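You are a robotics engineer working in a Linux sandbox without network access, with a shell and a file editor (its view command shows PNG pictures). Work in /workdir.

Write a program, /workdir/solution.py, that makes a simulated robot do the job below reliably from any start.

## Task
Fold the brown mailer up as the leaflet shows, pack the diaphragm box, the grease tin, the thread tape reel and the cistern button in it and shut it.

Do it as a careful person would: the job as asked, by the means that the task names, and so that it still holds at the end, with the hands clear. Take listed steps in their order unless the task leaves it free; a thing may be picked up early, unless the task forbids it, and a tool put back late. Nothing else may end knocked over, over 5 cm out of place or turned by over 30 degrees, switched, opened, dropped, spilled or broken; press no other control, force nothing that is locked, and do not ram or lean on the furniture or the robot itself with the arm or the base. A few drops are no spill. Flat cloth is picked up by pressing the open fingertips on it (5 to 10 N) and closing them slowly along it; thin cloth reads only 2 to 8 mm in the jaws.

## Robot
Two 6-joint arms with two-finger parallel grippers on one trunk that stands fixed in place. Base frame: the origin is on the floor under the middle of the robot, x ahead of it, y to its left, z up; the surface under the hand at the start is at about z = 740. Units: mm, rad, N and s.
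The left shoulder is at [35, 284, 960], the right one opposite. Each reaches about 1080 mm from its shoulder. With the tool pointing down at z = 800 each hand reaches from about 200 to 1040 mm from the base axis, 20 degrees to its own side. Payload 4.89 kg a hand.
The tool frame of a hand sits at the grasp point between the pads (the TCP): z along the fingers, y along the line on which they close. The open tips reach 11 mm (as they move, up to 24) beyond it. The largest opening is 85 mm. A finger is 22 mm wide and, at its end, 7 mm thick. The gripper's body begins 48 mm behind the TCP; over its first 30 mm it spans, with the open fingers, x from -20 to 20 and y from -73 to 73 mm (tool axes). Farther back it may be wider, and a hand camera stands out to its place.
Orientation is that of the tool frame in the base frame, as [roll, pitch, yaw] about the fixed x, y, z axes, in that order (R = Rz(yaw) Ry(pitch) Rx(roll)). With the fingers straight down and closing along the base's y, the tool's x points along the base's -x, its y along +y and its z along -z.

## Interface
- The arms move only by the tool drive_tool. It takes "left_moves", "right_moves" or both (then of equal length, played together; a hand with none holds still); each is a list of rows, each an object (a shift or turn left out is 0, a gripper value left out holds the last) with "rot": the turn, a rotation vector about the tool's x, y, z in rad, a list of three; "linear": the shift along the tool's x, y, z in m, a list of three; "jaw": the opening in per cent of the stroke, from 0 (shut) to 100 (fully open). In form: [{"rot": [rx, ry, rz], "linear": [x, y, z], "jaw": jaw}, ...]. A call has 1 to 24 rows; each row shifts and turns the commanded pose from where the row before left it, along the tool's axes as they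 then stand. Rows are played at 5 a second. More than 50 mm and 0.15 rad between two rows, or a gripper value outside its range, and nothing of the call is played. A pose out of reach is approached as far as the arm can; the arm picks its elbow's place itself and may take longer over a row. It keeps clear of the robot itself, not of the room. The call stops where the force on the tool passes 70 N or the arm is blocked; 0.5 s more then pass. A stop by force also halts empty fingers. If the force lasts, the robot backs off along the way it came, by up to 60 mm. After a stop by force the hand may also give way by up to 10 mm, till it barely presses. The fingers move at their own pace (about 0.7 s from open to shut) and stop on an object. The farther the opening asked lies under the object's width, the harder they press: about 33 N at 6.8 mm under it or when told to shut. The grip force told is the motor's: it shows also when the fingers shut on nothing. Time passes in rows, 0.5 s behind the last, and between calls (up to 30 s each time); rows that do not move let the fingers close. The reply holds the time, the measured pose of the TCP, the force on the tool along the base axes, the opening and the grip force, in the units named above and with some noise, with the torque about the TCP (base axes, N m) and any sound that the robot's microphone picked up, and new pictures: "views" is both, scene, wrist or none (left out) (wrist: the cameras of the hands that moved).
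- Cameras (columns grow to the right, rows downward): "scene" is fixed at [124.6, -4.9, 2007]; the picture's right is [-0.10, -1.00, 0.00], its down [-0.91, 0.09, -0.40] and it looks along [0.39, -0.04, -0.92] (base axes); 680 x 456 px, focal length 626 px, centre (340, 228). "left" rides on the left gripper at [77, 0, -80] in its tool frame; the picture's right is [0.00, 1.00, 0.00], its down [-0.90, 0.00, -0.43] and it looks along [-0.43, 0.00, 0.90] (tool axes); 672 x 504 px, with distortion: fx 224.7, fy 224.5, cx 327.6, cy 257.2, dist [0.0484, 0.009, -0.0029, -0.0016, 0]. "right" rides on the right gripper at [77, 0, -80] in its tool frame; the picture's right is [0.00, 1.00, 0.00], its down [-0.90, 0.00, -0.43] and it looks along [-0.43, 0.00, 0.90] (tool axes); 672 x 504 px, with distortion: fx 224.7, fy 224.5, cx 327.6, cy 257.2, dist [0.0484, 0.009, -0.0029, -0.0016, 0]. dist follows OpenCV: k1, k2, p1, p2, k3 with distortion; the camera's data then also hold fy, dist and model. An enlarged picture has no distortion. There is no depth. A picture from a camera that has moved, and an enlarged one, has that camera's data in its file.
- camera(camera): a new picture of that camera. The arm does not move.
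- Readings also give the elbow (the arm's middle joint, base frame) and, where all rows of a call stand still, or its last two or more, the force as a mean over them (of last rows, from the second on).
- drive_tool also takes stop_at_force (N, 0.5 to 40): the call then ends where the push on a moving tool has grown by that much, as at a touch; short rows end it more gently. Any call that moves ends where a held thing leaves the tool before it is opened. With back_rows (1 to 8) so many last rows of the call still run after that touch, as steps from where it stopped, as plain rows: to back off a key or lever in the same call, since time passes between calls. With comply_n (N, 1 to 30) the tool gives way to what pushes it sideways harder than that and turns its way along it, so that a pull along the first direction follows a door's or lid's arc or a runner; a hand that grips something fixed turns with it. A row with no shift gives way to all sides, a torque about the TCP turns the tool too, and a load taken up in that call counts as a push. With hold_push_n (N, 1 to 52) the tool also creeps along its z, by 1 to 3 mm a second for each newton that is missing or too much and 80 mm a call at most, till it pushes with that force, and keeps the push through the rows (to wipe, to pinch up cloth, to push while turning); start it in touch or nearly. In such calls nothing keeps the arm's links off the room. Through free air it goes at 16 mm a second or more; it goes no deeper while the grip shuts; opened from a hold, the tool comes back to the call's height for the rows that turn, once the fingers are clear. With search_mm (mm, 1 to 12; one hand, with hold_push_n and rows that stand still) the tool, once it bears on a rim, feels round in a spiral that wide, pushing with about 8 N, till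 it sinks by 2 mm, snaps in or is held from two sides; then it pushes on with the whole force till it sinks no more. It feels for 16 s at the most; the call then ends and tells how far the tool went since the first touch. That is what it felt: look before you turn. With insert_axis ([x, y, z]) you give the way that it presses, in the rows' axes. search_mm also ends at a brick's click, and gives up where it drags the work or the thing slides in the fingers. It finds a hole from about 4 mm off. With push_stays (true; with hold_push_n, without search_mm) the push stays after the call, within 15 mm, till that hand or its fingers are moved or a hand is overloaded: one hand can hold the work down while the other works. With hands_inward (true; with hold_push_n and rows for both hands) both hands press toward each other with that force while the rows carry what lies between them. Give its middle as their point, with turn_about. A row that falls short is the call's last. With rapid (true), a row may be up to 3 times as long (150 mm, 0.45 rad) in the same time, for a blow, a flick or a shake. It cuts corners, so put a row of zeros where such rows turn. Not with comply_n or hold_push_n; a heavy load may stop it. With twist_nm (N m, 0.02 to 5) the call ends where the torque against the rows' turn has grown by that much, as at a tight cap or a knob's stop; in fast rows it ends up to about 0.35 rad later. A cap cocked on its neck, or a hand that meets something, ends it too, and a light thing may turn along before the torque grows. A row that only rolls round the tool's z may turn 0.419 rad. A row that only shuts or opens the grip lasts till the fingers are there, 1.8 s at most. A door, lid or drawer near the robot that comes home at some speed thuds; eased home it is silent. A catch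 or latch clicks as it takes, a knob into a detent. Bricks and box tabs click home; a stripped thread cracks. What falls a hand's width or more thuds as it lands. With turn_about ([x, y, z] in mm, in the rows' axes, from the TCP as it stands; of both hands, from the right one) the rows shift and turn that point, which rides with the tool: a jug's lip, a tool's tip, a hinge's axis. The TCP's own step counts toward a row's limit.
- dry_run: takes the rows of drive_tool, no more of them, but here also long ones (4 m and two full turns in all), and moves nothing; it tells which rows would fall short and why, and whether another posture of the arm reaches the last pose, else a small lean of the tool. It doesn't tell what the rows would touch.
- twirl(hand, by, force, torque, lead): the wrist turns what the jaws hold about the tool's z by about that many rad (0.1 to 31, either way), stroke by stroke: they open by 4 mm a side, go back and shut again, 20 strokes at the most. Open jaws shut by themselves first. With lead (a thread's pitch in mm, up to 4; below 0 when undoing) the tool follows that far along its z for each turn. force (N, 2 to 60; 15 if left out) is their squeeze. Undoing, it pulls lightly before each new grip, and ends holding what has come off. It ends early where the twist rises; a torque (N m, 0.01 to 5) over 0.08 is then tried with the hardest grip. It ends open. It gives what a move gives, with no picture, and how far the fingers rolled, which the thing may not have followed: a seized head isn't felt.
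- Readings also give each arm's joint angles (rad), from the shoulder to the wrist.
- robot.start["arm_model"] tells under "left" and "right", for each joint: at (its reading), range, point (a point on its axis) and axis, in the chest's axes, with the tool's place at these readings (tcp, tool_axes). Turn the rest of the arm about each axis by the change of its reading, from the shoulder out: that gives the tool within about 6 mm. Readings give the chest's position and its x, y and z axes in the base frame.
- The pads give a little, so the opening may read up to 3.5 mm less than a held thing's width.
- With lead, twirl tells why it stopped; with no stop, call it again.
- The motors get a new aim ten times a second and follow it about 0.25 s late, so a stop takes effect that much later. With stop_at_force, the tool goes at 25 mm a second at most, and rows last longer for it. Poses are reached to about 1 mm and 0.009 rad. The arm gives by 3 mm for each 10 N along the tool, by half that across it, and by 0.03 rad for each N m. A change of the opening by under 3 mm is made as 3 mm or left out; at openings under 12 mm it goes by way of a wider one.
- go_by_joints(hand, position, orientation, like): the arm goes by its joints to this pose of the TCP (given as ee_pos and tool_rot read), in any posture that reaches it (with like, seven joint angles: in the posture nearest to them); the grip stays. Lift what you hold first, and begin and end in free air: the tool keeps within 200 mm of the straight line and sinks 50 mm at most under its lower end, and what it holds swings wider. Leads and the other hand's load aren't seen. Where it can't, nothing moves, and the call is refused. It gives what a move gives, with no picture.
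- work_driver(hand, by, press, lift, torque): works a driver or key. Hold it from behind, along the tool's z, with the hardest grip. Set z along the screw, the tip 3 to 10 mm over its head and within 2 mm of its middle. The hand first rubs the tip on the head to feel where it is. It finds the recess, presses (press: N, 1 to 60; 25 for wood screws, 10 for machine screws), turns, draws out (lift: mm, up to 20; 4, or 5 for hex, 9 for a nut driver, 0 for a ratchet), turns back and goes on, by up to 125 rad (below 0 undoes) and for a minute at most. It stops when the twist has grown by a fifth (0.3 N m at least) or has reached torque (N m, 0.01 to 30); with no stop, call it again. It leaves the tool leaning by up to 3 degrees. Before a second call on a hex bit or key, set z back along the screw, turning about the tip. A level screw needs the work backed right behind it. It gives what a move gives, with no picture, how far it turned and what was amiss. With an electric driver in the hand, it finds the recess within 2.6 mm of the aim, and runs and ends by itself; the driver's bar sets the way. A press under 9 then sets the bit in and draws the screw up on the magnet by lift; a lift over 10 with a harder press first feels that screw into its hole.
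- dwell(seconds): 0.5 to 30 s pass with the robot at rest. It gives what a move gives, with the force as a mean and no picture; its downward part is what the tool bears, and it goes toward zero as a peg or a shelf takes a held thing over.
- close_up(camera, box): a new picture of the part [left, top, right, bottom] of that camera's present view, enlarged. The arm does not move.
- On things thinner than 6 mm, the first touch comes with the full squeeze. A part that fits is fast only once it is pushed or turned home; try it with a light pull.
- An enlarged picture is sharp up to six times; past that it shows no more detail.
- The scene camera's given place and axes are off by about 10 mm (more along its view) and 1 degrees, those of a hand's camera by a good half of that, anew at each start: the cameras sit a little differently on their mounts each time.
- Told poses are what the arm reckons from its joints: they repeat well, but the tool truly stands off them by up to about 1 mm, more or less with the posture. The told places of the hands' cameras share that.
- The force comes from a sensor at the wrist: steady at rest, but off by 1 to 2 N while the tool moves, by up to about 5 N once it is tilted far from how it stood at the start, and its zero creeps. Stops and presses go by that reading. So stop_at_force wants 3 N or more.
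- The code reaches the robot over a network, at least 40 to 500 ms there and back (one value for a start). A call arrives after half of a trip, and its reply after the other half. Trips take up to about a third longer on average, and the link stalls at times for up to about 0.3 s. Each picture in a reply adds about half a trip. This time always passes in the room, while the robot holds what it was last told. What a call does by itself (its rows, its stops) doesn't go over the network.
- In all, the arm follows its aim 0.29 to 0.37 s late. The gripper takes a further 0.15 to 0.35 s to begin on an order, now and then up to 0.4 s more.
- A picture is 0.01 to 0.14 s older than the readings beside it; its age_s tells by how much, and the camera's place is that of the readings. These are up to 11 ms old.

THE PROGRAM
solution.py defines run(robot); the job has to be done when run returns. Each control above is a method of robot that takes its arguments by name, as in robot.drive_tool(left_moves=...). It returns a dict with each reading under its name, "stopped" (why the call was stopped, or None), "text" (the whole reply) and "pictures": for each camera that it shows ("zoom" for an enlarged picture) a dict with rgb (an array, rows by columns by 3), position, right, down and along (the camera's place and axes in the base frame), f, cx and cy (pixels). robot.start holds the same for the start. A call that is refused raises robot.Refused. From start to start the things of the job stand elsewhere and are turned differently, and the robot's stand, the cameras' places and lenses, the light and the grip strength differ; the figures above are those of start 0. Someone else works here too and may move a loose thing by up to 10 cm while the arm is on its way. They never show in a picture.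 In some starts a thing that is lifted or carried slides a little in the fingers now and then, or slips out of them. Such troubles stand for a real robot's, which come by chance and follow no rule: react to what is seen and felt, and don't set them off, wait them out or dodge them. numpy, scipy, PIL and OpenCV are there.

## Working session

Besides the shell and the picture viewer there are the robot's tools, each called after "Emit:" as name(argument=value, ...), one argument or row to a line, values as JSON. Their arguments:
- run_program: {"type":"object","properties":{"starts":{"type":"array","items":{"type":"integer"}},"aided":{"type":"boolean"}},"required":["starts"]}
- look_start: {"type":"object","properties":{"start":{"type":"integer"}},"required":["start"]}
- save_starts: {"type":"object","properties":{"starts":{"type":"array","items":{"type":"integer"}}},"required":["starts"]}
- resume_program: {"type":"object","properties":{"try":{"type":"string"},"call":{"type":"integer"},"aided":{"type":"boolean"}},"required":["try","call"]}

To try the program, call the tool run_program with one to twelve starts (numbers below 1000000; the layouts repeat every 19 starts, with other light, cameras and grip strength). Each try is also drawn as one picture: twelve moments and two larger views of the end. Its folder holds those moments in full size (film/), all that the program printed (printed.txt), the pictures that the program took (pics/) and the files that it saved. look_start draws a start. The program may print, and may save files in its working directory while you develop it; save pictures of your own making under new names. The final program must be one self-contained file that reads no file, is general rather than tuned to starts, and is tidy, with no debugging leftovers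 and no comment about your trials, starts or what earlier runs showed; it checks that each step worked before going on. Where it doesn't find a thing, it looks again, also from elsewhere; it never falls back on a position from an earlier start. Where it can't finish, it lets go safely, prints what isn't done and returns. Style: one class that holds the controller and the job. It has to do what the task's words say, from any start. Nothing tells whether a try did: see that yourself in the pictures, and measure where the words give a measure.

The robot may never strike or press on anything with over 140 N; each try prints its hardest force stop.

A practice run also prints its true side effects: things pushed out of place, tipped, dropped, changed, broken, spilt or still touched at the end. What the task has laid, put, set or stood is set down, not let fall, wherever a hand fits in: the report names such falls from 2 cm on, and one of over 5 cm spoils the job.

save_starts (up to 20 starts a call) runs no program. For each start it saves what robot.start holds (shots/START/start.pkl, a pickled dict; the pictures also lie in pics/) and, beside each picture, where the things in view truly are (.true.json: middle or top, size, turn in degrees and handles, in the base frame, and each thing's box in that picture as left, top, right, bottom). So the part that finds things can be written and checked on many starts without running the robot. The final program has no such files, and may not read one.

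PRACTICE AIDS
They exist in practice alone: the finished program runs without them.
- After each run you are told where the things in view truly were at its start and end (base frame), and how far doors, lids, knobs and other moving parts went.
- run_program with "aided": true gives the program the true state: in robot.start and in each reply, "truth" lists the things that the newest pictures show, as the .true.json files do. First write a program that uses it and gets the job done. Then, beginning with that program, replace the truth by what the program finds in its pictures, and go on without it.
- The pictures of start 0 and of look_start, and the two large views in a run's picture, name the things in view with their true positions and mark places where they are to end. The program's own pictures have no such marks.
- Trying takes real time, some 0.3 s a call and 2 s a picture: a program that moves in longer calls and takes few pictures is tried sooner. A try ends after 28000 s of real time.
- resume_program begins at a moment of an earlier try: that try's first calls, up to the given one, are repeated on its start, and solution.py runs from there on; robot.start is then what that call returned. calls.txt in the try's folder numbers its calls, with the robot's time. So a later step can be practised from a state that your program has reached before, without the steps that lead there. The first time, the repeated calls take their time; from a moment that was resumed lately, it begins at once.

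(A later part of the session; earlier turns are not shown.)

Emit:
run_program(
  starts=[133,135,136,137,139,140,144,145,150,151],
  aided=true,
)

```text
start 133: the program ran to its end; ended at 910 s after 483 calls; force stops 0; side effects: kit diaphragms was dropped, not set down; kit button was dropped, not set down; diaphragm box was let fall 7 cm into its place; grease tin was let fall 5 cm into its place; cistern button was let fall 5 cm into its place; picture: runs/056_start133/film.png
truly, at the start (base frame, mm): brown mailer middle [535.0, 37.0, 741.0], turned -104.0 degrees; diaphragm box middle [437.0, 273.0, 749.0], turned 145.0 degrees; brown mailer inside top [539.0, 36.0, 743.0], turned -104.0 degrees; grease tin middle [745.0, 180.0, 749.0], turned -62.0 degrees; thread tape reel middle [576.0, -262.0, 748.0], turned -103.0 degrees; cistern button middle [686.0, -256.0, 749.0], turned -88.0 degrees; brown mailer right inner wall middle [493.0, -130.0, 741.0], turned to 0.0 degrees (shut 90.0, open 0.0); brown mailer right wall top middle [500.0, -104.0, 741.0], turned to 0.0 degrees (shut 90.0, open 0.0); brown mailer right back ear middle [584.0, -93.0, 741.0], turned to 0.0 degrees (shut 90.0, open 0.0); brown mailer right outer wall middle [506.0, -77.0, 741.0], turned to 0.0 degrees (shut 90.0, open 0.0); brown mailer right lid wing middle [667.0, -99.0, 741.0], turned to 0.0 degrees (shut 90.0, open 0.0); brown mailer left inner wall middle [576.0, 203.0, 741.0], turned to 0.0 degrees (shut 90.0, open 0.0); brown mailer left wall top middle [570.0, 177.0, 741.0], turned to 0.0 degrees (shut 90.0, open 0.0); brown mailer left front ear middle [485.0, 167.0, 741.0], turned to -0.0 degrees (shut 90.0, open 0.0); brown mailer left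 outer wall middle [563.0, 151.0, 741.0], turned to 0.0 degrees (shut 90.0, open 0.0); brown mailer right front ear middle [430.0, -55.0, 741.0], turned to -0.0 degrees (shut 90.0, open 0.0)
truly, at the end (base frame, mm): brown mailer middle [464.0, 37.0, 741.0], turned -91.0 degrees; brown mailer inside top [468.0, 37.0, 743.0], turned -91.0 degrees; brown mailer right wall top middle [462.0, -53.0, 789.0], turned to 90.6 degrees (shut 90.0, open 0.0); brown mailer left wall top middle [466.0, 127.0, 790.0], turned to 90.4 degrees (shut 90.0, open 0.0); brown mailer right outer wall middle [462.0, -57.0, 766.0], turned to 89.4 degrees (shut 90.0, open 0.0); brown mailer left outer wall middle [466.0, 130.0, 766.0], turned to 89.4 degrees (shut 90.0, open 0.0); brown mailer right lid wing middle [461.0, -44.0, 770.0], turned to 94.2 degrees (shut 90.0, open 0.0); brown mailer right inner wall middle [462.0, -50.0, 766.0], turned to 88.6 degrees (shut 90.0, open 0.0); brown mailer left inner wall middle [466.0, 123.0, 766.0], turned to 88.7 degrees (shut 90.0, open 0.0); brown mailer left lid wing middle [465.0, 115.0, 770.0], turned to 102.9 degrees (shut 90.0, open 0.0); brown mailer lid middle [464.0, 37.0, 787.0], turned to 90.9 degrees (shut 90.0, open 0.0); brown mailer tuck flap middle [410.0, 38.0, 764.0], turned to 88.6 degrees (shut 90.0, open 0.0); brown mailer front wall middle [407.0, 38.0, 765.0], turned to 89.0 degrees (shut 90.0, open 0.0); brown mailer back wall middle [520.0, 35.0, 766.0], turned to 91.5 degrees (shut 90.0, open 0.0)
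truly, parts that move: brown mailer right inner wall turns from 90 (shut) to 0 (open) degrees: 0 at the start, 0 to 108.8 on the way, 88.6 at the end; brown mailer right wall top turns from 90 (shut) to 0 (open) degrees: 0 at the start, 0 to 98.6 on the way, 90.6 at the end; brown mailer right back ear turns from 90 (shut) to 0 (open) degrees: 0 at the start, -78 to 156.7 on the way, 89.5 at the end; brown mailer right outer wall turns from 90 (shut) to 0 (open) degrees: 0 at the start, 0 to 90.6 on the way, 89.4 at the end; brown mailer right lid wing turns from 90 (shut) to 0 (open) degrees: 0 at the start, -35.9 to 172 on the way, 94.2 at the end; brown mailer left inner wall turns from 90 (shut) to 0 (open) degrees: 0 at the start, 0 to 108.8 on the way, 88.7 at the end; brown mailer left wall top turns from 90 (shut) to 0 (open) degrees: 0 at the start, -0.6 to 99.1 on the way, 90.4 at the end; brown mailer left front ear turns from 90 (shut) to 0 (open) degrees: -0 at the start, -78.9 to 158.9 on the way, 89.5 at the end
Packing the diaphragm box: let go
Packing the grease tin: let go
Packing the thread tape reel: let go
Packing the cistern button: let go
The mailer is folded, packed and shut.

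start 135: the program ran to its end; ended at 1297 s after 629 calls; force stops 0; side effects: kit diaphragms was dropped, not set down; diaphragm box was let fall 6 cm into its place; picture: runs/056_start135/film.png
truly, at the start (base frame, mm): brown mailer middle [567.0, 23.0, 741.0], turned -58.0 degrees; diaphragm box middle [640.0, 393.0, 749.0], turned -18.0 degrees; brown mailer inside top [570.0, 25.0, 743.0], turned -58.0 degrees; grease tin middle [547.0, 288.0, 749.0], turned 73.0 degrees; thread tape reel middle [582.0, -389.0, 748.0], turned 57.0 degrees; cistern button middle [696.0, -296.0, 749.0], turned 82.0 degrees; brown mailer left lid wing middle [652.0, 192.0, 741.0], turned to 0.0 degrees (shut 90.0, open 0.0); brown mailer left back ear middle [574.0, 162.0, 741.0], turned to 0.0 degrees (shut 90.0, open 0.0); brown mailer left inner wall middle [476.0, 168.0, 741.0], turned to 0.0 degrees (shut 90.0, open 0.0); brown mailer left wall top middle [491.0, 146.0, 741.0], turned to 0.0 degrees (shut 90.0, open 0.0); brown mailer left outer wall middle [505.0, 122.0, 741.0], turned to -0.0 degrees (shut 90.0, open 0.0); brown mailer lid middle [702.0, 107.0, 741.0], turned to -0.0 degrees (shut 90.0, open 0.0); brown mailer tuck flap middle [766.0, 146.0, 741.0], turned to 0.0 degrees (shut 90.0, open 0.0); brown mailer back wall middle [636.0, 65.0, 741.0], turned to -0.0 degrees (shut 90.0, open 0.0); brown mailer left front ear middle [439.0, 78.0, 741.0], turned to -0.0 degrees (shut 90.0, open 0.0); brown mailer right inner wall middle [658.0, -123.0, 741.0], turned to 0.0 degrees (shut 90.0, open 0.0)
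truly, at the end (base frame, mm): brown mailer middle [508.0, 72.0, 741.0], turned -92.0 degrees; diaphragm box middle [513.0, 180.0, 762.0], turned -9.0 degrees; brown mailer inside top [512.0, 72.0, 743.0], turned -92.0 degrees; grease tin middle [550.0, 340.0, 749.0], turned 88.0 degrees; thread tape reel middle [582.0, -389.0, 748.0], turned 57.0 degrees; cistern button middle [696.0, -296.0, 749.0], turned 82.0 degrees; brown mailer left lid wing middle [571.0, 168.0, 846.0], turned to -11.7 degrees (shut 90.0, open 0.0); brown mailer right lid wing middle [563.0, -29.0, 846.0], turned to -12.5 degrees (shut 90.0, open 0.0); brown mailer left wall top middle [511.0, 162.0, 790.0], turned to 90.1 degrees (shut 90.0, open 0.0); brown mailer tuck flap middle [563.0, 70.0, 920.0], turned to -0.0 degrees (shut 90.0, open 0.0); brown mailer left outer wall middle [511.0, 165.0, 766.0], turned to 89.4 degrees (shut 90.0, open 0.0); brown mailer left inner wall middle [511.0, 158.0, 766.0], turned to 89.0 degrees (shut 90.0, open 0.0); brown mailer right wall top middle [504.0, -18.0, 790.0], turned to 89.9 degrees (shut 90.0, open 0.0); brown mailer lid middle [563.0, 70.0, 844.0], turned to -0.3 degrees (shut 90.0, open 0.0); brown mailer right back ear middle [536.0, -19.0, 764.0], turned to 89.5 degrees (shut 90.0, open 0.0); brown mailer right outer wall middle [504.0, -22.0, 766.0], turned to 89.4 degrees (shut 90.0, open 0.0)
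truly, parts that move: brown mailer left lid wing turns from 90 (shut) to 0 (open) degrees: 0 at the start, -35.6 to 0.5 on the way, -11.7 at the end; brown mailer left back ear turns from 90 (shut) to 0 (open) degrees: 0 at the start, -77 to 157.6 on the way, 89.5 at the end; brown mailer left inner wall turns from 90 (shut) to 0 (open) degrees: 0 at the start, 0 to 109.2 on the way, 89 at the end; brown mailer left wall top turns from 90 (shut) to 0 (open) degrees: 0 at the start, -0.5 to 99 on the way, 90.1 at the end; brown mailer left outer wall turns from 90 (shut) to 0 (open) degrees: -0 at the start, -0 to 90.5 on the way, 89.4 at the end; brown mailer lid turns from 90 (shut) to 0 (open) degrees: -0 at the start, -0.7 to 5.5 on the way, -0.3 at the end; brown mailer tuck flap turns from 90 (shut) to 0 (open) degrees: 0 at the start, 0 to 0 on the way, -0 at the end; brown mailer back wall turns from 90 (shut) to 0 (open) degrees: -0 at the start, -0.2 to 161.8 on the way, 90.6 at the end
Packing the diaphragm box: let go
Packing the diaphragm box: the diaphragm box could not be taken
Packing the diaphragm box: the diaphragm box could not be taken
Packing the diaphragm box: the diaphragm box could not be taken
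Packing the diaphragm box: the diaphragm box could not be taken
Packing the diaphragm box: the diaphragm box could not be taken
Packing the diaphragm box: the diaphragm box could not be taken
Packing the diaphragm box: the diaphragm box could not be taken
Stopped: the diaphragm box could not be packed. Not done: pack the diaphragm box; pack the grease tin; pack the thread tape reel; pack the cistern button; fold the wings and the flap; shut the lid

start 136: the program ran to its end; ended at 710 s after 321 calls; force stops 0; side effects: kit diaphragms was dropped, not set down; diaphragm box was let fall 7 cm into its place; grease tin was let fall 5 cm into its place; picture: runs/056_start136/film.png
truly, at the start (base frame, mm): brown mailer middle [759.0, 26.0, 741.0], turned -12.0 degrees; diaphragm box middle [674.0, 349.0, 749.0], turned 34.0 degrees; brown mailer inside top [760.0, 29.0, 743.0], turned -12.0 degrees; grease tin middle [535.0, 202.0, 749.0], turned 34.0 degrees; thread tape reel middle [602.0, -330.0, 748.0], turned 131.0 degrees; cistern button middle [882.0, -295.0, 749.0], turned 41.0 degrees; brown mailer left lid wing middle [695.0, 204.0, 741.0], turned to 0.0 degrees (shut 90.0, open 0.0); brown mailer left back ear middle [664.0, 127.0, 741.0], turned to 0.0 degrees (shut 90.0, open 0.0); brown mailer front wall middle [743.0, -53.0, 741.0], turned to 0.0 degrees (shut 90.0, open 0.0); brown mailer left inner wall middle [591.0, 61.0, 741.0], turned to 0.0 degrees (shut 90.0, open 0.0); brown mailer left wall top middle [618.0, 55.0, 741.0], turned to 0.0 degrees (shut 90.0, open 0.0); brown mailer left front ear middle [631.0, -29.0, 741.0], turned to -0.0 degrees (shut 90.0, open 0.0); brown mailer left outer wall middle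 [644.0, 50.0, 741.0], turned to -0.0 degrees (shut 90.0, open 0.0); brown mailer tuck flap middle [808.0, 255.0, 741.0], turned to 0.0 degrees (shut 90.0, open 0.0); brown mailer right front ear middle [855.0, -75.0, 741.0], turned to -0.0 degrees (shut 90.0, open 0.0); brown mailer lid middle [792.0, 182.0, 741.0], turned to -0.0 degrees (shut 90.0, open 0.0)
truly, at the end (base frame, mm): brown mailer middle [561.0, 51.0, 741.0], turned -90.0 degrees; diaphragm box middle [562.0, 85.0, 752.0], turned 0.0 degrees; brown mailer inside top [565.0, 51.0, 743.0], turned -90.0 degrees; grease tin middle [559.0, 115.0, 767.0], turned -31.0 degrees; thread tape reel middle [602.0, -330.0, 748.0], turned 131.0 degrees; cistern button middle [882.0, -295.0, 749.0], turned 41.0 degrees; brown mailer left lid wing middle [621.0, 150.0, 846.0], turned to -12.0 degrees (shut 90.0, open 0.0); brown mailer left wall top middle [561.0, 141.0, 790.0], turned to 89.9 degrees (shut 90.0, open 0.0); brown mailer right wall top middle [561.0, -39.0, 790.0], turned to 90.1 degrees (shut 90.0, open 0.0); brown mailer tuck flap middle [617.0, 51.0, 920.0], turned to -0.0 degrees (shut 90.0, open 0.0); brown mailer left outer wall middle [561.0, 145.0, 766.0], turned to 89.4 degrees (shut 90.0, open 0.0)
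truly, parts that move: brown mailer left lid wing turns from 90 (shut) to 0 (open) degrees: 0 at the start, -35.5 to 0.3 on the way, -12 at the end; brown mailer left back ear turns from 90 (shut) to 0 (open) degrees: 0 at the start, -77.2 to 159.6 on the way, 89.5 at the end; brown mailer front wall turns from 90 (shut) to 0 (open) degrees: 0 at the start, -2.9 to 161.1 on the way, 90.1 at the end; brown mailer left inner wall turns from 90 (shut) to 0 (open) degrees: 0 at the start, 0 to 109 on the way, 89.3 at the end; brown mailer left wall top turns from 90 (shut) to 0 (open) degrees: 0 at the start, -0.5 to 99.1 on the way, 89.9 at the end; brown mailer left front ear turns from 90 (shut) to 0 (open) degrees: -0 at the start, -78.9 to 159.6 on the way, 89.5 at the end; brown mailer left outer wall turns from 90 (shut) to 0 (open) degrees: -0 at the start, -0.1 to 90.6 on the way, 89.4 at the end; brown mailer tuck flap turns from 90 (shut) to 0 (open) degrees: 0 at the start, 0 to 0 on the way, -0 at the end
Packing the diaphragm box: let go
Packing the grease tin: let go
Stopped: the grease tin was not found. Not done: pack the grease tin; pack the thread tape reel; pack the cistern button; fold the wings and the flap; shut the lid

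start 137: the program ran to its end; ended at 764 s after 387 calls; force stops 0; side effects: kit diaphragms was dropped, not set down; kit grease was dropped, not set down; diaphragm box was let fall 7 cm into its place; grease tin was let fall 5 cm into its place; thread tape reel was let fall 4 cm into its place; picture: runs/056_start137/film.png
truly, at the start (base frame, mm): brown mailer middle [694.0, -13.0, 741.0], turned 153.0 degrees; diaphragm box middle [589.0, 301.0, 749.0], turned -40.0 degrees; brown mailer inside top [693.0, -16.0, 743.0], turned 153.0 degrees; grease tin middle [754.0, 149.0, 749.0], turned 95.0 degrees; thread tape reel middle [758.0, -356.0, 748.0], turned -71.0 degrees; cistern button middle [651.0, -330.0, 749.0], turned -157.0 degrees; brown mailer tuck flap middle [588.0, -222.0, 741.0], turned to 0.0 degrees (shut 90.0, open 0.0); brown mailer lid middle [622.0, -155.0, 741.0], turned to -0.0 degrees (shut 90.0, open 0.0); brown mailer right lid wing middle [533.0, -112.0, 741.0], turned to 0.0 degrees (shut 90.0, open 0.0); brown mailer left lid wing middle [710.0, -201.0, 741.0], turned to 0.0 degrees (shut 90.0, open 0.0); brown mailer right inner wall middle [541.0, 65.0, 741.0], turned to 0.0 degrees (shut 90.0, open 0.0); brown mailer right front ear middle [628.0, 110.0, 741.0], turned to -0.0 degrees (shut 90.0, open 0.0); brown mailer right wall top middle [565.0, 53.0, 741.0], turned to 0.0 degrees (shut 90.0, open 0.0); brown mailer right outer wall middle [590.0, 40.0, 741.0], turned to -0.0 degrees (shut 90.0, open 0.0); brown mailer back wall middle [658.0, -85.0, 741.0], turned to -0.0 degrees (shut 90.0, open 0.0); brown mailer right back ear middle [557.0, -32.0, 741.0], turned to 0.0 degrees (shut 90.0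, open 0.0)
truly, at the end (base frame, mm): brown mailer middle [509.0, 52.0, 741.0], turned -90.0 degrees; diaphragm box middle [513.0, 92.0, 752.0], turned 0.0 degrees; grease tin middle [514.0, 88.0, 771.0], turned 106.0 degrees; thread tape reel middle [506.0, -21.0, 769.0], turned 1.0 degrees; cistern button middle [651.0, -330.0, 749.0], turned -157.0 degrees; brown mailer left wall top middle [509.0, 143.0, 789.0], turned to 91.0 degrees (shut 90.0, open 0.0); brown mailer right wall top middle [508.0, -38.0, 790.0], turned to 90.5 degrees (shut 90.0, open 0.0); brown mailer tuck flap middle [564.0, 52.0, 920.0], turned to 0.0 degrees (shut 90.0, open 0.0); brown mailer right outer wall middle [508.0, -41.0, 766.0], turned to 89.4 degrees (shut 90.0, open 0.0); brown mailer left inner wall middle [509.0, 139.0, 766.0], turned to 88.2 degrees (shut 90.0, open 0.0)
truly, parts that move: brown mailer tuck flap turns from 90 (shut) to 0 (open) degrees: 0 at the start, 0 to 0 on the way, 0 at the end; brown mailer lid turns from 90 (shut) to 0 (open) degrees: -0 at the start, -0.6 to 5.9 on the way, -0.2 at the end; brown mailer right lid wing turns from 90 (shut) to 0 (open) degrees: 0 at the start, -36.2 to 13.2 on the way, -13.2 at the end; brown mailer left lid wing turns from 90 (shut) to 0 (open) degrees: 0 at the start, -35.8 to 0.3 on the way, -11.8 at the end; brown mailer right inner wall turns from 90 (shut) to 0 (open) degrees: 0 at the start, 0 to 109.4 on the way, 88.7 at the end; brown mailer right front ear turns from 90 (shut) to 0 (open) degrees: -0 at the start, -78.4 to 161.8 on the way, 89.5 at the end; brown mailer right wall top turns from 90 (shut) to 0 (open) degrees: 0 at the start, 0 to 98.5 on the way, 90.5 at the end; brown mailer right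 outer wall turns from 90 (shut) to 0 (open) degrees: -0 at the start, -0 to 90.6 on the way, 89.4 at the end
Packing the diaphragm box: let go
Packing the grease tin: let go
Packing the thread tape reel: let go
Stopped: the thread tape reel was not found. Not done: pack the thread tape reel; pack the cistern button; fold the wings and the flap; shut the lid

start 139: the program ran to its end; ended at 961 s after 507 calls; force stops 0; side effects: kit diaphragms was dropped, not set down; kit tape was dropped, not set down; diaphragm box was let fall 7 cm into its place; thread tape reel was let fall 6 cm into its place; picture: runs/056_start139/film.png
truly, at the start (base frame, mm): brown mailer middle [659.0, 110.0, 741.0], turned -76.0 degrees; diaphragm box middle [833.0, 322.0, 749.0], turned -34.0 degrees; brown mailer inside top [663.0, 111.0, 743.0], turned -76.0 degrees; grease tin middle [541.0, 469.0, 749.0], turned -89.0 degrees; thread tape reel middle [588.0, -285.0, 748.0], turned -179.0 degrees; cistern button middle [568.0, -124.0, 749.0], turned 110.0 degrees; brown mailer right front ear middle [610.0, -20.0, 741.0], turned to -0.0 degrees (shut 90.0, open 0.0); brown mailer right inner wall middle [701.0, -56.0, 741.0], turned to 0.0 degrees (shut 90.0, open 0.0); brown mailer right wall top middle [695.0, -30.0, 741.0], turned to 0.0 degrees (shut 90.0, open 0.0); brown mailer right outer wall middle [688.0, -4.0, 741.0], turned to -0.0 degrees (shut 90.0, open 0.0); brown mailer front wall middle [581.0, 90.0, 741.0], turned to 0.0 degrees (shut 90.0, open 0.0); brown mailer right back ear middle [764.0, 19.0, 741.0], turned to 0.0 degrees (shut 90.0, open 0.0); brown mailer left inner wall middle [617.0, 277.0, 741.0], turned to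 0.0 degrees (shut 90.0, open 0.0); brown mailer left wall top middle [623.0, 251.0, 741.0], turned to 0.0 degrees (shut 90.0, open 0.0); brown mailer left back ear middle [708.0, 241.0, 741.0], turned to 0.0 degrees (shut 90.0, open 0.0); brown mailer left outer wall middle [630.0, 224.0, 741.0], turned to -0.0 degrees (shut 90.0, open 0.0)
truly, at the end (base frame, mm): brown mailer right wall top middle [559.0, -38.0, 789.0], turned to 91.4 degrees (shut 90.0, open 0.0); brown mailer left wall top middle [564.0, 143.0, 790.0], turned to 90.4 degrees (shut 90.0, open 0.0); brown mailer right outer wall middle [559.0, -41.0, 766.0], turned to 89.4 degrees (shut 90.0, open 0.0); brown mailer left outer wall middle [565.0, 146.0, 766.0], turned to 89.4 degrees (shut 90.0, open 0.0); brown mailer right lid wing middle [558.0, -28.0, 772.0], turned to 94.3 degrees (shut 90.0, open 0.0); brown mailer left lid wing middle [563.0, 130.0, 772.0], turned to 103.0 degrees (shut 90.0, open 0.0); brown mailer right inner wall middle [559.0, -34.0, 766.0], turned to 87.7 degrees (shut 90.0, open 0.0); brown mailer left inner wall middle [564.0, 139.0, 766.0], turned to 88.8 degrees (shut 90.0, open 0.0); brown mailer lid middle [562.0, 52.0, 789.0], turned to 89.0 degrees (shut 90.0, open 0.0); brown mailer tuck flap middle [508.0, 54.0, 768.0], turned to 90.5 degrees (shut 90.0, open 0.0); brown mailer front wall middle [505.0, 54.0, 765.0], turned to 89.0 degrees (shut 90.0, open 0.0); brown mailer back wall middle [618.0, 51.0, 766.0], turned to 91.4 degrees (shut 90.0, open 0.0)
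truly, parts that move: brown mailer right front ear turns from 90 (shut) to 0 (open) degrees: -0 at the start, -78.9 to 162.2 on the way, 89.5 at the end; brown mailer right inner wall turns from 90 (shut) to 0 (open) degrees: 0 at the start, 0 to 109 on the way, 87.7 at the end; brown mailer right wall top turns from 90 (shut) to 0 (open) degrees: 0 at the start, 0 to 98.7 on the way, 91.4 at the end; brown mailer right outer wall turns from 90 (shut) to 0 (open) degrees: -0 at the start, -0 to 90.6 on the way, 89.4 at the end; brown mailer front wall turns from 90 (shut) to 0 (open) degrees: 0 at the start, -2.7 to 161.2 on the way, 89 at the end; brown mailer right back ear turns from 90 (shut) to 0 (open) degrees: 0 at the start, -77.7 to 156.2 on the way, 89.5 at the end; brown mailer left inner wall turns from 90 (shut) to 0 (open) degrees: 0 at the start, 0 to 109.2 on the way, 88.8 at the end; brown mailer left wall top turns from 90 (shut) to 0 (open) degrees: 0 at the start, -0.4 to 99.1 on the way, 90.4 at the end
Setting the cistern button aside: stopped in row 7 (right hand): the held thing left the tool; the commanded pose is now the measured one
Packing the diaphragm box: let go
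Packing the grease tin: let go
Packing the thread tape reel: let go
Packing the cistern button: let go
The mailer is folded, packed and shut.

start 140: the program ran to its end; ended at 1446 s after 752 calls; force stops 0; side effects: kit diaphragms was dropped, not set down; kit tape was dropped, not set down; diaphragm box was let fall 7 cm into its place; grease tin was let fall 5 cm into its place; thread tape reel was let fall 6 cm into its place; picture: runs/056_start140/film.png
truly, at the start (base frame, mm): brown mailer middle [725.0, 99.0, 741.0], turned -115.0 degrees; diaphragm box middle [891.0, 319.0, 749.0], turned -107.0 degrees; brown mailer inside top [729.0, 98.0, 743.0], turned -115.0 degrees; grease tin middle [655.0, 376.0, 749.0], turned -29.0 degrees; thread tape reel middle [688.0, -238.0, 748.0], turned 136.0 degrees; cistern button middle [563.0, -119.0, 749.0], turned -100.0 degrees; brown mailer right inner wall middle [652.0, -56.0, 741.0], turned to 0.0 degrees (shut 90.0, open 0.0); brown mailer right wall top middle [664.0, -32.0, 741.0], turned to 0.0 degrees (shut 90.0, open 0.0); brown mailer right back ear middle [748.0, -38.0, 741.0], turned to 0.0 degrees (shut 90.0, open 0.0); brown mailer right outer wall middle [675.0, -7.0, 741.0], turned to -0.0 degrees (shut 90.0, open 0.0); brown mailer right lid wing middle [829.0, -59.0, 741.0], turned to 0.0 degrees (shut 90.0, open 0.0); brown mailer left front ear middle [701.0, 236.0, 741.0], turned to -0.0 degrees (shut 90.0, open 0.0); brown mailer left inner wall middle [797.0, 255.0, 741.0], turned to 0.0 degrees (shut 90.0, open 0.0); brown mailer left wall top middle [786.0, 231.0, 741.0], turned to 0.0 degrees (shut 90.0, open 0.0); brown mailer right front ear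 middle [605.0, 29.0, 741.0], turned to -0.0 degrees (shut 90.0, open 0.0); brown mailer left outer wall middle [775.0, 206.0, 741.0], turned to -0.0 degrees (shut 90.0, open 0.0)
truly, at the end (base frame, mm): brown mailer middle [611.0, 54.0, 741.0], turned -90.0 degrees; diaphragm box middle [614.0, 97.0, 752.0], turned -179.0 degrees; brown mailer inside top [615.0, 54.0, 743.0], turned -90.0 degrees; grease tin middle [615.0, 91.0, 771.0], turned -39.0 degrees; thread tape reel middle [607.0, -50.0, 765.0], turned -178.0 degrees; cistern button middle [588.0, -240.0, 749.0], turned -114.0 degrees; brown mailer left lid wing middle [670.0, 153.0, 846.0], turned to -11.6 degrees (shut 90.0, open 0.0); brown mailer right lid wing middle [671.0, -44.0, 846.0], turned to -13.3 degrees (shut 90.0, open 0.0); brown mailer left wall top middle [611.0, 145.0, 789.0], turned to 90.6 degrees (shut 90.0, open 0.0); brown mailer right wall top middle [611.0, -36.0, 790.0], turned to 89.7 degrees (shut 90.0, open 0.0); brown mailer left back ear middle [642.0, 145.0, 764.0], turned to 89.5 degrees (shut 90.0, open 0.0); brown mailer left outer wall middle [611.0, 148.0, 766.0], turned to 89.4 degrees (shut 90.0, open 0.0); brown mailer tuck flap middle [666.0, 54.0, 920.0], turned to -0.0 degrees (shut 90.0, open 0.0); brown mailer left inner wall middle [611.0, 141.0, 766.0], turned to 88.5 degrees (shut 90.0, open 0.0); brown mailer right back ear middle [643.0, -36.0, 764.0], turned to 89.5 degrees (shut 90.0, open 0.0); brown mailer right outer wall middle [611.0, -39.0, 766.0], turned to 89.4 degrees (shut 90.0, open 0.0)
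truly, parts that move: brown mailer right inner wall turns from 90 (shut) to 0 (open) degrees: 0 at the start, 0 to 110 on the way, 89.5 at the end; brown mailer right wall top turns from 90 (shut) to 0 (open) degrees: 0 at the start, 0 to 98.8 on the way, 89.7 at the end; brown mailer right back ear turns from 90 (shut) to 0 (open) degrees: 0 at the start, -77.5 to 155.6 on the way, 89.5 at the end; brown mailer right outer wall turns from 90 (shut) to 0 (open) degrees: -0 at the start, -0 to 90.6 on the way, 89.4 at the end; brown mailer right lid wing turns from 90 (shut) to 0 (open) degrees: 0 at the start, -35.7 to 14.6 on the way, -13.3 at the end; brown mailer left front ear turns from 90 (shut) to 0 (open) degrees: -0 at the start, -78.9 to 160.7 on the way, 89.5 at the end; brown mailer left inner wall turns from 90 (shut) to 0 (open) degrees: 0 at the start, 0 to 109.4 on the way, 88.5 at the end; brown mailer left wall top turns from 90 (shut) to 0 (open) degrees: 0 at the start, -0.7 to 99.2 on the way, 90.6 at the end
Packing the diaphragm box: let go
Packing the grease tin: let go
Packing the thread tape reel: let go
Packing the thread tape reel: the thread tape reel could not be taken
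Packing the thread tape reel: the thread tape reel could not be taken
Packing the thread tape reel: the thread tape reel could not be taken
Packing the thread tape reel: the thread tape reel could not be taken
Packing the thread tape reel: the thread tape reel could not be taken
Packing the thread tape reel: the thread tape reel could not be taken
Packing the thread tape reel: the thread tape reel could not be taken
Stopped: the thread tape reel could not be packed. Not done: pack the thread tape reel; pack the cistern button; fold the wings and the flap; shut the lid

start 144: the program ran to its end; ended at 752 s after 422 calls; force stops 0; side effects: kit diaphragms was dropped, not set down; diaphragm box was let fall 6 cm into its place; grease tin was let fall 3 cm into its place; picture: runs/056_start144/film.png
truly, at the start (base frame, mm): brown mailer middle [612.0, 57.0, 741.0], turned -90.0 degrees; diaphragm box middle [563.0, 340.0, 749.0], turned -45.0 degrees; brown mailer inside top [616.0, 57.0, 743.0], turned -90.0 degrees; grease tin middle [613.0, 461.0, 749.0], turned 11.0 degrees; thread tape reel middle [578.0, -212.0, 748.0], turned -37.0 degrees; cistern button middle [480.0, -148.0, 749.0], turned 33.0 degrees; brown mailer right inner wall middle [611.0, -114.0, 741.0], turned to 0.0 degrees (shut 90.0, open 0.0); brown mailer right wall top middle [611.0, -88.0, 741.0], turned to 0.0 degrees (shut 90.0, open 0.0); brown mailer right outer wall middle [611.0, -60.0, 741.0], turned to -0.0 degrees (shut 90.0, open 0.0); brown mailer right back ear middle [691.0, -57.0, 741.0], turned to 0.0 degrees (shut 90.0, open 0.0); brown mailer right front ear middle [532.0, -57.0, 741.0], turned to -0.0 degrees (shut 90.0, open 0.0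); brown mailer right lid wing middle [773.0, -42.0, 741.0], turned to 0.0 degrees (shut 90.0, open 0.0); brown mailer back wall middle [692.0, 57.0, 741.0], turned to -0.0 degrees (shut 90.0, open 0.0); brown mailer left inner wall middle [612.0, 229.0, 741.0], turned to 0.0 degrees (shut 90.0, open 0.0); brown mailer left wall top middle [612.0, 202.0, 741.0], turned to 0.0 degrees (shut 90.0, open 0.0); brown mailer front wall middle [532.0, 58.0, 741.0], turned to 0.0 degrees (shut 90.0, open 0.0)
truly, at the end (base frame, mm): brown mailer middle [510.0, 59.0, 741.0], turned -90.0 degrees; diaphragm box middle [515.0, 101.0, 752.0], turned 2.0 degrees; brown mailer inside top [514.0, 59.0, 743.0], turned -90.0 degrees; grease tin middle [509.0, 132.0, 782.0], turned 3.0 degrees; thread tape reel middle [579.0, -239.0, 748.0], turned -53.0 degrees; cistern button middle [488.0, -281.0, 749.0], turned 17.0 degrees; brown mailer left lid wing middle [570.0, 157.0, 846.0], turned to -11.5 degrees (shut 90.0, open 0.0); brown mailer right lid wing middle [569.0, -40.0, 846.0], turned to -12.3 degrees (shut 90.0, open 0.0); brown mailer left wall top middle [511.0, 149.0, 789.0], turned to 91.3 degrees (shut 90.0, open 0.0); brown mailer left outer wall middle [511.0, 152.0, 766.0], turned to 89.4 degrees (shut 90.0, open 0.0); brown mailer right wall top middle [509.0, -31.0, 790.0], turned to 90.4 degrees (shut 90.0, open 0.0); brown mailer left inner wall middle [511.0, 145.0, 766.0], turned to 87.9 degrees (shut 90.0, open 0.0); brown mailer right back ear middle [541.0, -31.0, 764.0], turned to 89.5 degrees (shut 90.0, open 0.0); brown mailer right outer wall middle [509.0, -35.0, 766.0], turned to 89.4 degrees (shut 90.0, open 0.0); brown mailer right inner wall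 middle [509.0, -27.0, 766.0], turned to 88.8 degrees (shut 90.0, open 0.0); brown mailer lid middle [566.0, 59.0, 844.0], turned to -0.4 degrees (shut 90.0, open 0.0)
truly, parts that move: brown mailer right inner wall turns from 90 (shut) to 0 (open) degrees: 0 at the start, 0 to 108.6 on the way, 88.8 at the end; brown mailer right wall top turns from 90 (shut) to 0 (open) degrees: 0 at the start, 0 to 98.6 on the way, 90.4 at the end; brown mailer right outer wall turns from 90 (shut) to 0 (open) degrees: -0 at the start, -0 to 90.6 on the way, 89.4 at the end; brown mailer right back ear turns from 90 (shut) to 0 (open) degrees: 0 at the start, -78.1 to 158.7 on the way, 89.5 at the end; brown mailer right front ear turns from 90 (shut) to 0 (open) degrees: -0 at the start, -78.9 to 161.9 on the way, 89.5 at the end; brown mailer right lid wing turns from 90 (shut) to 0 (open) degrees: 0 at the start, -35.2 to 14.2 on the way, -12.3 at the end; brown mailer back wall turns from 90 (shut) to 0 (open) degrees: -0 at the start, -0.2 to 162.2 on the way, 90.6 at the end; brown mailer left inner wall turns from 90 (shut) to 0 (open) degrees: 0 at the start, 0 to 109.7 on the way, 87.9 at the end
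Packing the diaphragm box: let go
Packing the grease tin: let go
Packing the grease tin: the grease tin could not be set aside
Packing the grease tin: the grease tin could not be set aside
Packing the grease tin: the grease tin could not be set aside
Packing the grease tin: the grease tin could not be set aside
Packing the grease tin: the grease tin could not be set aside
Packing the grease tin: the grease tin could not be set aside
Packing the grease tin: the grease tin could not be set aside
Stopped: the grease tin could not be packed. Not done: pack the grease tin; pack the thread tape reel; pack the cistern button; fold the wings and the flap; shut the lid

start 145: the program ran to its end; ended at 1042 s after 526 calls; force stops 0; side effects: kit diaphragms was dropped, not set down; kit tape was dropped, not set down; kit button was dropped, not set down; diaphragm box was let fall 7 cm into its place; grease tin was let fall 5 cm into its place; thread tape reel was let fall 7 cm into its place; picture: runs/056_start145/film.png
truly, at the start (base frame, mm): brown mailer middle [625.0, 6.0, 741.0], turned -133.0 degrees; diaphragm box middle [695.0, 236.0, 749.0], turned -75.0 degrees; brown mailer inside top [628.0, 3.0, 743.0], turned -133.0 degrees; grease tin middle [573.0, 292.0, 749.0], turned 169.0 degrees; thread tape reel middle [582.0, -243.0, 748.0], turned 117.0 degrees; cistern button middle [707.0, -316.0, 749.0], turned -132.0 degrees; brown mailer right lid wing middle [676.0, -177.0, 741.0], turned to 0.0 degrees (shut 90.0, open 0.0); brown mailer left front ear middle [645.0, 143.0, 741.0], turned to -0.0 degrees (shut 90.0, open 0.0); brown mailer front wall middle [566.0, 60.0, 741.0], turned to 0.0 degrees (shut 90.0, open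 0.0); brown mailer right back ear middle [605.0, -132.0, 741.0], turned to 0.0 degrees (shut 90.0, open 0.0); brown mailer tuck flap middle [797.0, -154.0, 741.0], turned to 0.0 degrees (shut 90.0, open 0.0); brown mailer lid middle [742.0, -103.0, 741.0], turned to -0.0 degrees (shut 90.0, open 0.0); brown mailer back wall middle [684.0, -49.0, 741.0], turned to -0.0 degrees (shut 90.0, open 0.0); brown mailer left outer wall middle [705.0, 92.0, 741.0], turned to -0.0 degrees (shut 90.0, open 0.0); brown mailer left wall top middle [724.0, 112.0, 741.0], turned to 0.0 degrees (shut 90.0, open 0.0); brown mailer right wall top middle [527.0, -100.0, 741.0], turned to 0.0 degrees (shut 90.0, open 0.0)
truly, at the end (base frame, mm): brown mailer middle [519.0, 33.0, 741.0], turned -93.0 degrees; brown mailer inside top [523.0, 33.0, 743.0], turned -93.0 degrees; brown mailer left wall top middle [523.0, 123.0, 790.0], turned to 90.2 degrees (shut 90.0, open 0.0); brown mailer right wall top middle [515.0, -57.0, 790.0], turned to 90.0 degrees (shut 90.0, open 0.0); brown mailer left outer wall middle [524.0, 126.0, 766.0], turned to 89.4 degrees (shut 90.0, open 0.0); brown mailer right outer wall middle [515.0, -61.0, 766.0], turned to 89.4 degrees (shut 90.0, open 0.0); brown mailer left inner wall middle [523.0, 119.0, 766.0], turned to 88.9 degrees (shut 90.0, open 0.0); brown mailer right lid wing middle [514.0, -47.0, 770.0], turned to 95.4 degrees (shut 90.0, open 0.0); brown mailer left lid wing middle [522.0, 111.0, 771.0], turned to 103.1 degrees (shut 90.0, open 0.0); brown mailer right inner wall middle [515.0, -53.0, 766.0], turned to 89.1 degrees (shut 90.0, open 0.0); brown mailer lid middle [519.0, 33.0, 788.0], turned to 90.4 degrees (shut 90.0, open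 0.0); brown mailer tuck flap middle [465.0, 35.0, 765.0], turned to 89.1 degrees (shut 90.0, open 0.0); brown mailer front wall middle [462.0, 36.0, 765.0], turned to 89.0 degrees (shut 90.0, open 0.0); brown mailer back wall middle [575.0, 30.0, 766.0], turned to 91.5 degrees (shut 90.0, open 0.0)
truly, parts that move: brown mailer right lid wing turns from 90 (shut) to 0 (open) degrees: 0 at the start, -36 to 172 on the way, 95.4 at the end; brown mailer left front ear turns from 90 (shut) to 0 (open) degrees: -0 at the start, -78.9 to 160.8 on the way, 89.5 at the end; brown mailer front wall turns from 90 (shut) to 0 (open) degrees: 0 at the start, -3.1 to 161 on the way, 89 at the end; brown mailer right back ear turns from 90 (shut) to 0 (open) degrees: 0 at the start, -77.7 to 158.4 on the way, 89.5 at the end; brown mailer tuck flap turns from 90 (shut) to 0 (open) degrees: 0 at the start, 0 to 118.7 on the way, 89.1 at the end; brown mailer lid turns from 90 (shut) to 0 (open) degrees: -0 at the start, -2.7 to 90.4 on the way, 90.4 at the end; brown mailer back wall turns from 90 (shut) to 0 (open) degrees: -0 at the start, -0.2 to 162 on the way, 91.5 at the end; brown mailer left outer wall turns from 90 (shut) to 0 (open) degrees: -0 at the start, -0 to 90.6 on the way, 89.4 at the end
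Packing the diaphragm box: let go
Packing the grease tin: let go
Packing the thread tape reel: let go
Packing the cistern button: let go
The mailer is folded, packed and shut.

start 150: the program ran to its end; ended at 820 s after 418 calls; force stops 0; side effects: kit diaphragms was dropped, not set down; kit grease was dropped, not set down; kit tape was dropped, not set down; diaphragm box was let fall 7 cm into its place; grease tin was let fall 5 cm into its place; thread tape reel was let fall 6 cm into its place; picture: runs/056_start150/film.png
truly, at the start (base frame, mm): brown mailer middle [605.0, -138.0, 741.0], turned -128.0 degrees; diaphragm box middle [795.0, 137.0, 749.0], turned -149.0 degrees; brown mailer inside top [609.0, -141.0, 743.0], turned -128.0 degrees; grease tin middle [545.0, 195.0, 749.0], turned -157.0 degrees; thread tape reel middle [525.0, -441.0, 748.0], turned -56.0 degrees; cistern button middle [636.0, -421.0, 749.0], turned -61.0 degrees; brown mailer left front ear middle [613.0, 0.0, 741.0], turned to -0.0 degrees (shut 90.0, open 0.0); brown mailer left inner wall middle [711.0, -3.0, 741.0], turned to 0.0 degrees (shut 90.0, open 0.0); brown mailer left wall top middle [695.0, -24.0, 741.0], turned to 0.0 degrees (shut 90.0, open 0.0); brown mailer left outer wall middle [678.0, -46.0, 741.0], turned to -0.0 degrees (shut 90.0, open 0.0); brown mailer front wall middle [542.0, -89.0, 741.0], turned to 0.0 degrees (shut 90.0, open 0.0); brown mailer left back ear middle [738.0, -97.0, 741.0], turned to 0.0 degrees (shut 90.0, open 0.0); brown mailer back wall middle [669.0, -188.0, 741.0], turned to -0.0 degrees (shut 90.0, open 0.0); brown mailer right lid wing middle [671.0, -316.0, 741.0], turned to 0.0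 degrees (shut 90.0, open 0.0); brown mailer left lid wing middle [794.0, -160.0, 741.0], turned to 0.0 degrees (shut 90.0, open 0.0); brown mailer right back ear middle [597.0, -277.0, 741.0], turned to 0.0 degrees (shut 90.0, open 0.0)
truly, at the end (base frame, mm): brown mailer middle [511.0, 45.0, 741.0], turned -90.0 degrees; diaphragm box middle [513.0, 85.0, 752.0], turned 177.0 degrees; grease tin middle [515.0, 81.0, 771.0], turned -167.0 degrees; leaflet middle [1009.0, -175.0, 873.0], turned -99.0 degrees; brown mailer left wall top middle [511.0, 136.0, 790.0], turned to 90.2 degrees (shut 90.0, open 0.0); brown mailer left outer wall middle [511.0, 139.0, 766.0], turned to 89.4 degrees (shut 90.0, open 0.0)
truly, parts that move: brown mailer left front ear turns from 90 (shut) to 0 (open) degrees: -0 at the start, -78.9 to 160.9 on the way, 89.5 at the end; brown mailer left inner wall turns from 90 (shut) to 0 (open) degrees: 0 at the start, 0 to 108.9 on the way, 89 at the end; brown mailer left wall top turns from 90 (shut) to 0 (open) degrees: 0 at the start, -0.6 to 99.2 on the way, 90.2 at the end; brown mailer left outer wall turns from 90 (shut) to 0 (open) degrees: -0 at the start, -0.1 to 90.6 on the way, 89.4 at the end; brown mailer front wall turns from 90 (shut) to 0 (open) degrees: 0 at the start, -3.1 to 161.4 on the way, 90 at the end; brown mailer left back ear turns from 90 (shut) to 0 (open) degrees: 0 at the start, -77.4 to 157.6 on the way, 89.5 at the end; brown mailer back wall turns from 90 (shut) to 0 (open) degrees: -0 at the start, -0.2 to 162 on the way, 90.4 at the end; brown mailer right lid wing turns from 90 (shut) to 0 (open) degrees: 0 at the start, -35.7 to 15.1 on the way, -12.2 at the end
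Packing the diaphragm box: let go
Packing the grease tin: let go
Packing the thread tape reel: let go
Packing the cistern button: let go
Stopped: the cistern button was not found. Not done: pack the cistern button; fold the wings and the flap; shut the lid

start 151: the program ran to its end; ended at 511 s after 261 calls; force stops 0; side effects: diaphragm box was let fall 4 cm into its place; picture: runs/056_start151/film.png
truly, at the start (base frame, mm): brown mailer middle [656.0, 37.0, 741.0], turned -76.0 degrees; diaphragm box middle [865.0, 408.0, 749.0], turned -35.0 degrees; brown mailer inside top [660.0, 38.0, 743.0], turned -76.0 degrees; grease tin middle [636.0, 511.0, 749.0], turned -24.0 degrees; thread tape reel middle [636.0, -249.0, 748.0], turned 114.0 degrees; cistern button middle [795.0, -183.0, 749.0], turned -34.0 degrees; brown mailer right front ear middle [606.0, -93.0, 741.0], turned to -0.0 degrees (shut 90.0, open 0.0); brown mailer right inner wall middle [696.0, -130.0, 741.0], turned to 0.0 degrees (shut 90.0, open 0.0); brown mailer right wall top middle [690.0, -104.0, 741.0], turned to 0.0 degrees (shut 90.0, open 0.0); brown mailer right outer wall middle [684.0, -77.0, 741.0], turned to -0.0 degrees (shut 90.0, open 0.0); brown mailer front wall middle [578.0, 18.0, 741.0], turned to 0.0 degrees (shut 90.0, open 0.0); brown mailer left inner wall middle [615.0, 204.0, 741.0], turned to 0.0 degrees (shut 90.0, open 0.0); brown mailer left wall top middle [621.0, 177.0, 741.0], turned to 0.0 degrees (shut 90.0, open 0.0); brown mailer right back ear middle [760.0, -56.0, 741.0], turned to 0.0 degrees (shut 90.0, open 0.0); brown mailer left outer wall middle [628.0, 151.0, 741.0], turned to -0.0 degrees (shut 90.0,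 open 0.0); brown mailer left front ear middle [552.0, 129.0, 741.0], turned to -0.0 degrees (shut 90.0, open 0.0)
truly, at the end (base frame, mm): grease tin middle [636.0, 511.0, 749.0], turned -24.0 degrees; thread tape reel middle [636.0, -249.0, 748.0], turned 114.0 degrees; cistern button middle [799.0, -240.0, 749.0], turned -49.0 degrees
truly, parts that move: brown mailer right front ear turns from 90 (shut) to 0 (open) degrees: -0 at the start, -78.6 to 162.6 on the way, 89.5 at the end; brown mailer right inner wall turns from 90 (shut) to 0 (open) degrees: 0 at the start, 0 to 109.1 on the way, 89 at the end; brown mailer right wall top turns from 90 (shut) to 0 (open) degrees: 0 at the start, 0 to 98.3 on the way, 90.2 at the end; brown mailer right outer wall turns from 90 (shut) to 0 (open) degrees: -0 at the start, -0 to 90.6 on the way, 89.4 at the end; brown mailer front wall turns from 90 (shut) to 0 (open) degrees: 0 at the start, -2.7 to 160.7 on the way, 90.2 at the end; brown mailer left inner wall turns from 90 (shut) to 0 (open) degrees: 0 at the start, 0 to 108.5 on the way, 88.9 at the end; brown mailer left wall top turns from 90 (shut) to 0 (open) degrees: 0 at the start, -0.6 to 99.2 on the way, 90.2 at the end; brown mailer right back ear turns from 90 (shut) to 0 (open) degrees: 0 at the start, -77.8 to 156.4 on the way, 89.5 at the end
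Packing the diaphragm box: let go
Stopped: the diaphragm box was not found. Not done: pack the diaphragm box; pack the grease tin; pack the thread tape reel; pack the cistern button; fold the wings and the flap; shut the lid
```

```bash
cd /workdir; for r in runs/056_*; do echo "== ${r:9}"; awk '/DROP/{n=0;print} /STATE/{n++; if(n==2) print} /draw_blank/{print; f=1; next} f&&/observe/{print substr($0,1,60); f=0}' $r/log.txt | cut -c1-170; done
```

```text
== start133
76 draw_blank_in
91   observe L11 q=1.00 (-37,118.4,-14.7) err -0.4,0.4,0.3
518 DROP diaphragm box 70
540     STATE diap[-57  -2  12] tilt 0
585 DROP grease tin 77
612     STATE diap[-44   4  12] tilt 0 grea[-58  -2  31] tilt 0
655 DROP thread tape reel 128
678     STATE diap[-42   5  12] tilt 0 grea[-35   4  31] tilt 0 thre[195  10   8] tilt 180
748 DROP cistern button 61
772     STATE diap[-42   5  12] tilt 0 grea[-35   4  31] tilt 0 thre[34  2 11] tilt 180 cist[40 -3 29] tilt 0
== start135
463 DROP diaphragm box 115
485     STATE diap[-125    5   22] tilt 90
== start136
89 draw_blank_in
110   observe L11 q=0.98 (-25,238.4,78.9) err 0.5,0.4,-0.1
616 DROP diaphragm box 56
644     STATE diap[-34   0  12] tilt 0
657 DROP grease tin 104
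684     STATE diap[-34   0  12] tilt 0 grea[-64  -3  27] tilt 119
== start137
81 draw_blank_in
98   observe L11 q=0.98 (15,222.2,-117.2) err 0.5,-0.3,-0.2
574 DROP diaphragm box 71
597     STATE diap[-46   0  12] tilt 0
642 DROP grease tin 72
668     STATE diap[-39   4  12] tilt 0 grea[-49  -2  31] tilt 0
714 DROP thread tape reel 98
741     STATE diap[-40   4  12] tilt 0 grea[-36   5  31] tilt 0 thre[73 -3 29] tilt 90
== start139
80 draw_blank_in
97   observe L12 q=1.00 (-109,145.6,15.4) err 0.0,-0.9,0.4
550 DROP diaphragm box 62
575     STATE diap[-49   0  12] tilt 0
622 DROP grease tin 60
647     STATE diap[-41   4  12] tilt 0
703 DROP thread tape reel 90
725     STATE diap[-41   4  12] tilt 0 grea[-37   5  31] tilt 0 thre[15 -1 11] tilt 180
786 DROP cistern button 121
809     STATE diap[-41   4  12] tilt 0 grea[-37   5  31] tilt 0 thre[28 -2 11] tilt 180 cist[144  17   9] tilt 0
== start140
96 draw_blank_in
114   observe L14 q=1.00 (-100,160.5,-25.8) err 0.1,0.5,0.2
563 DROP diaphragm box 68
587     STATE diap[-54  -3  12] tilt 0
632 DROP grease tin 57
658     STATE diap[-44   2  12] tilt 0 grea[-46  -6  31] tilt 0
702 DROP thread tape reel 107
724     STATE diap[-43   3  12] tilt 0 grea[-37   4  31] tilt 0 thre[104  -5  25] tilt 90
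== start144
493 DROP diaphragm box 75
516     STATE diap[-52   2  12] tilt 0
559 DROP grease tin 105
584     STATE diap[-42   5  12] tilt 0 grea[-73  -1  42] tilt 71
== start145
104 draw_blank_in
122   observe L13 q=0.98 (-7,157.2,-43.8) err 1.3,-0.8,0.2
560 DROP diaphragm box 91
586     STATE diap[-43  -3  12] tilt 180
634 DROP grease tin 72
661     STATE diap[-38   2  12] tilt 180 grea[-54  -2  31] tilt 0
706 DROP thread tape reel 76
729     STATE diap[-38   2  12] tilt 180 grea[-36   4  31] tilt 0 thre[54 -4 11] tilt 0
869 DROP cistern button 80
892     STATE diap[-38   2  12] tilt 180 grea[-37   4  31] tilt 0 thre[31  2 11] tilt 0 cist[58 -6 29] tilt 16
== start150
82 draw_blank_in
100   observe L11 q=0.99 (138,142.5,-38.9) err 0.5,1.0,0.1
556 DROP diaphragm box 67
582     STATE diap[-45  -1  12] tilt 0
629 DROP grease tin 93
656     STATE diap[-40   2  12] tilt 0 grea[-46   9  31] tilt 180
701 DROP thread tape reel 71
724     STATE diap[-40   2  12] tilt 0 grea[-36   3  31] tilt 180 thre[53 -1 11] tilt 0
773 DROP cistern button 95
796     STATE diap[-40   2  12] tilt 0 grea[-36   4  31] tilt 180 thre[39 -2 11] tilt 0 cist[88 -4 61] tilt 0
== start151
456 DROP diaphragm box 93
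481     STATE diap[-61  -1  25] tilt 90
```

```bash
cd /workdir; for s in 135 136 137 140 144 150 151; do echo "== $s"; awk '/DROP/{buf=""; n=0} {if($0~/spot|draw_to|stow|park|find/ && n<7){buf=buf"\n"substr($0,1,90); n++}} END{print buf}' runs/056_start$s/log.txt; done | grep -v '^$'; echo; grep -h " spot" runs/05[256]_*/log.txt | grep -v "NOT SEEN" | grep -v "tilt [0-9][0-9]$\|tilt 119" | awk '{k=$3 ($0~/tilt 180/?"flip":""); if(!(k in m)||$5<m[k])m[k]=$5; c[k]++; if($5<.7)l[k]=l[k]" "$5} END{for(k in m)print k,c[k],m[k],l[k]}'; grep -A8 "left the tool" runs/052_start104/log.txt | cut -c1-100 | tail -7; echo; awk '/DROP thread/{f=1} f&&/spot|draw|stow|down|DROP/{print substr($0,1,90)}' runs/056_start145/log.txt
```

```text
== 135
466 ERROR in stow let go
485     spot diap L25 0.00 NOT SEEN err None tilt 90
485 find diaphragm box
493     spot diap L27 0.63 [-172   95    0] err [  9.   1. -12.] tilt 90
493 stow diaphragm box
498     spot diap L28 0.50 [-173   87    0] err [  8.  -7. -12.] tilt 90
510     spot diap L29 0.39 NOT SEEN err None tilt 90
== 136
660 ERROR in stow let go
684     spot grea L34 0.42 NOT SEEN err None tilt 119
684 find grease tin
709 ERROR in find the grease tin was not found
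== 137
718 ERROR in stow let go
741     spot thre L46 0.31 NOT SEEN err None tilt 90
741 find thread tape reel
764 ERROR in find the thread tape reel was not found
== 140
705 ERROR in stow let go
724     spot thre L45 0.00 NOT SEEN err None tilt 90
724 find thread tape reel
732     spot thre L47 0.69 [50 88  0] err [ -0.   1. -16.] tilt 90
732 stow thread tape reel
736     spot thre L48 0.11 NOT SEEN err None tilt 90
736 find thread tape reel
== 144
563 ERROR in stow let go
584     spot grea L35 0.32 NOT SEEN err None tilt 71
584 find grease tin
591     spot grea L37 0.53 [-104   90    0] err [ 28.  -1. -32.] tilt 71
591 stow grease tin
591 park grease tin
591 ERROR in park the grease tin could not be set aside
== 150
777 ERROR in stow let go
796     spot cist L49 0.22 NOT SEEN err None 
796 find cistern button
820 ERROR in find the cistern button was not found
== 151
461 ERROR in stow let go
481     spot diap L23 0.43 NOT SEEN err None tilt 90
481 find diaphragm box
511 ERROR in find the diaphragm box was not found

diap 127 0.51  0.51
grea 119 0.86 
greaflip 2 0.82 
diapflip 2 0.89 
threflip 6 0.88 
thre 81 0.83 
cist 89 0.72 
601   observe L30 q=1.00 (-58,90.7,0.1) err 1.3,0.2,0.1 front=90 back=91 LFE=90 LBE=90/90 LWn=-12/-1
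611     spot grea L32 0.00 NOT SEEN err None 
611 find grease tin
616 stow grease tin
620     spot grea L34 0.94 [-284  114    0] err [ 2. -1.  0.] 
637     down grea [-0.7 -0.2  1.3]
645   observe L35 q=0.99 (-58,90.8,0.1) err 1.1,0.3,0.1 front=90 back=91 LFE=90 LBE=90/90 LWn=-12/-1

706 DROP thread tape reel 76
710 ERROR in stow let go
729     spot thre L42 0.83 [21 90  3] err [1. 1. 0.] 
729 draw_to_slot thread tape reel
765     spot thre L45 0.86 [ 5 89  3] err [1. 1. 0.] 
765 draw_to_slot thread tape reel
800     spot thre L48 0.86 [ 6 88  3] err [ 1. -0.  0.] 
800 stow thread tape reel
804     spot thre L49 0.90 [ 6 90  3] err [2. 1. 0.] 
811     spot thre L50 0.91 [ 8 90  3] err [2. 1. 0.] 
819     spot thre L51 0.90 [ 7 90  3] err [1. 1. 0.] 
837     down thre [ 0.2 -0.7  0.9]
856     spot thre L54 0.87 [-1 96  3] err [-0.  1.  0.] 
856 stow cistern button
861     spot cist L55 0.91 [316 288   0] err [1. 1. 0.] 
869 DROP cistern button 80
873 ERROR in stow let go
892     spot cist L58 0.65 [29 87 20] err [ 3. -1.  0.] tilt 16
892 draw_to_slot cistern button
929     spot cist L61 0.79 [ 1 97 20] err [1. 1. 0.] 
```

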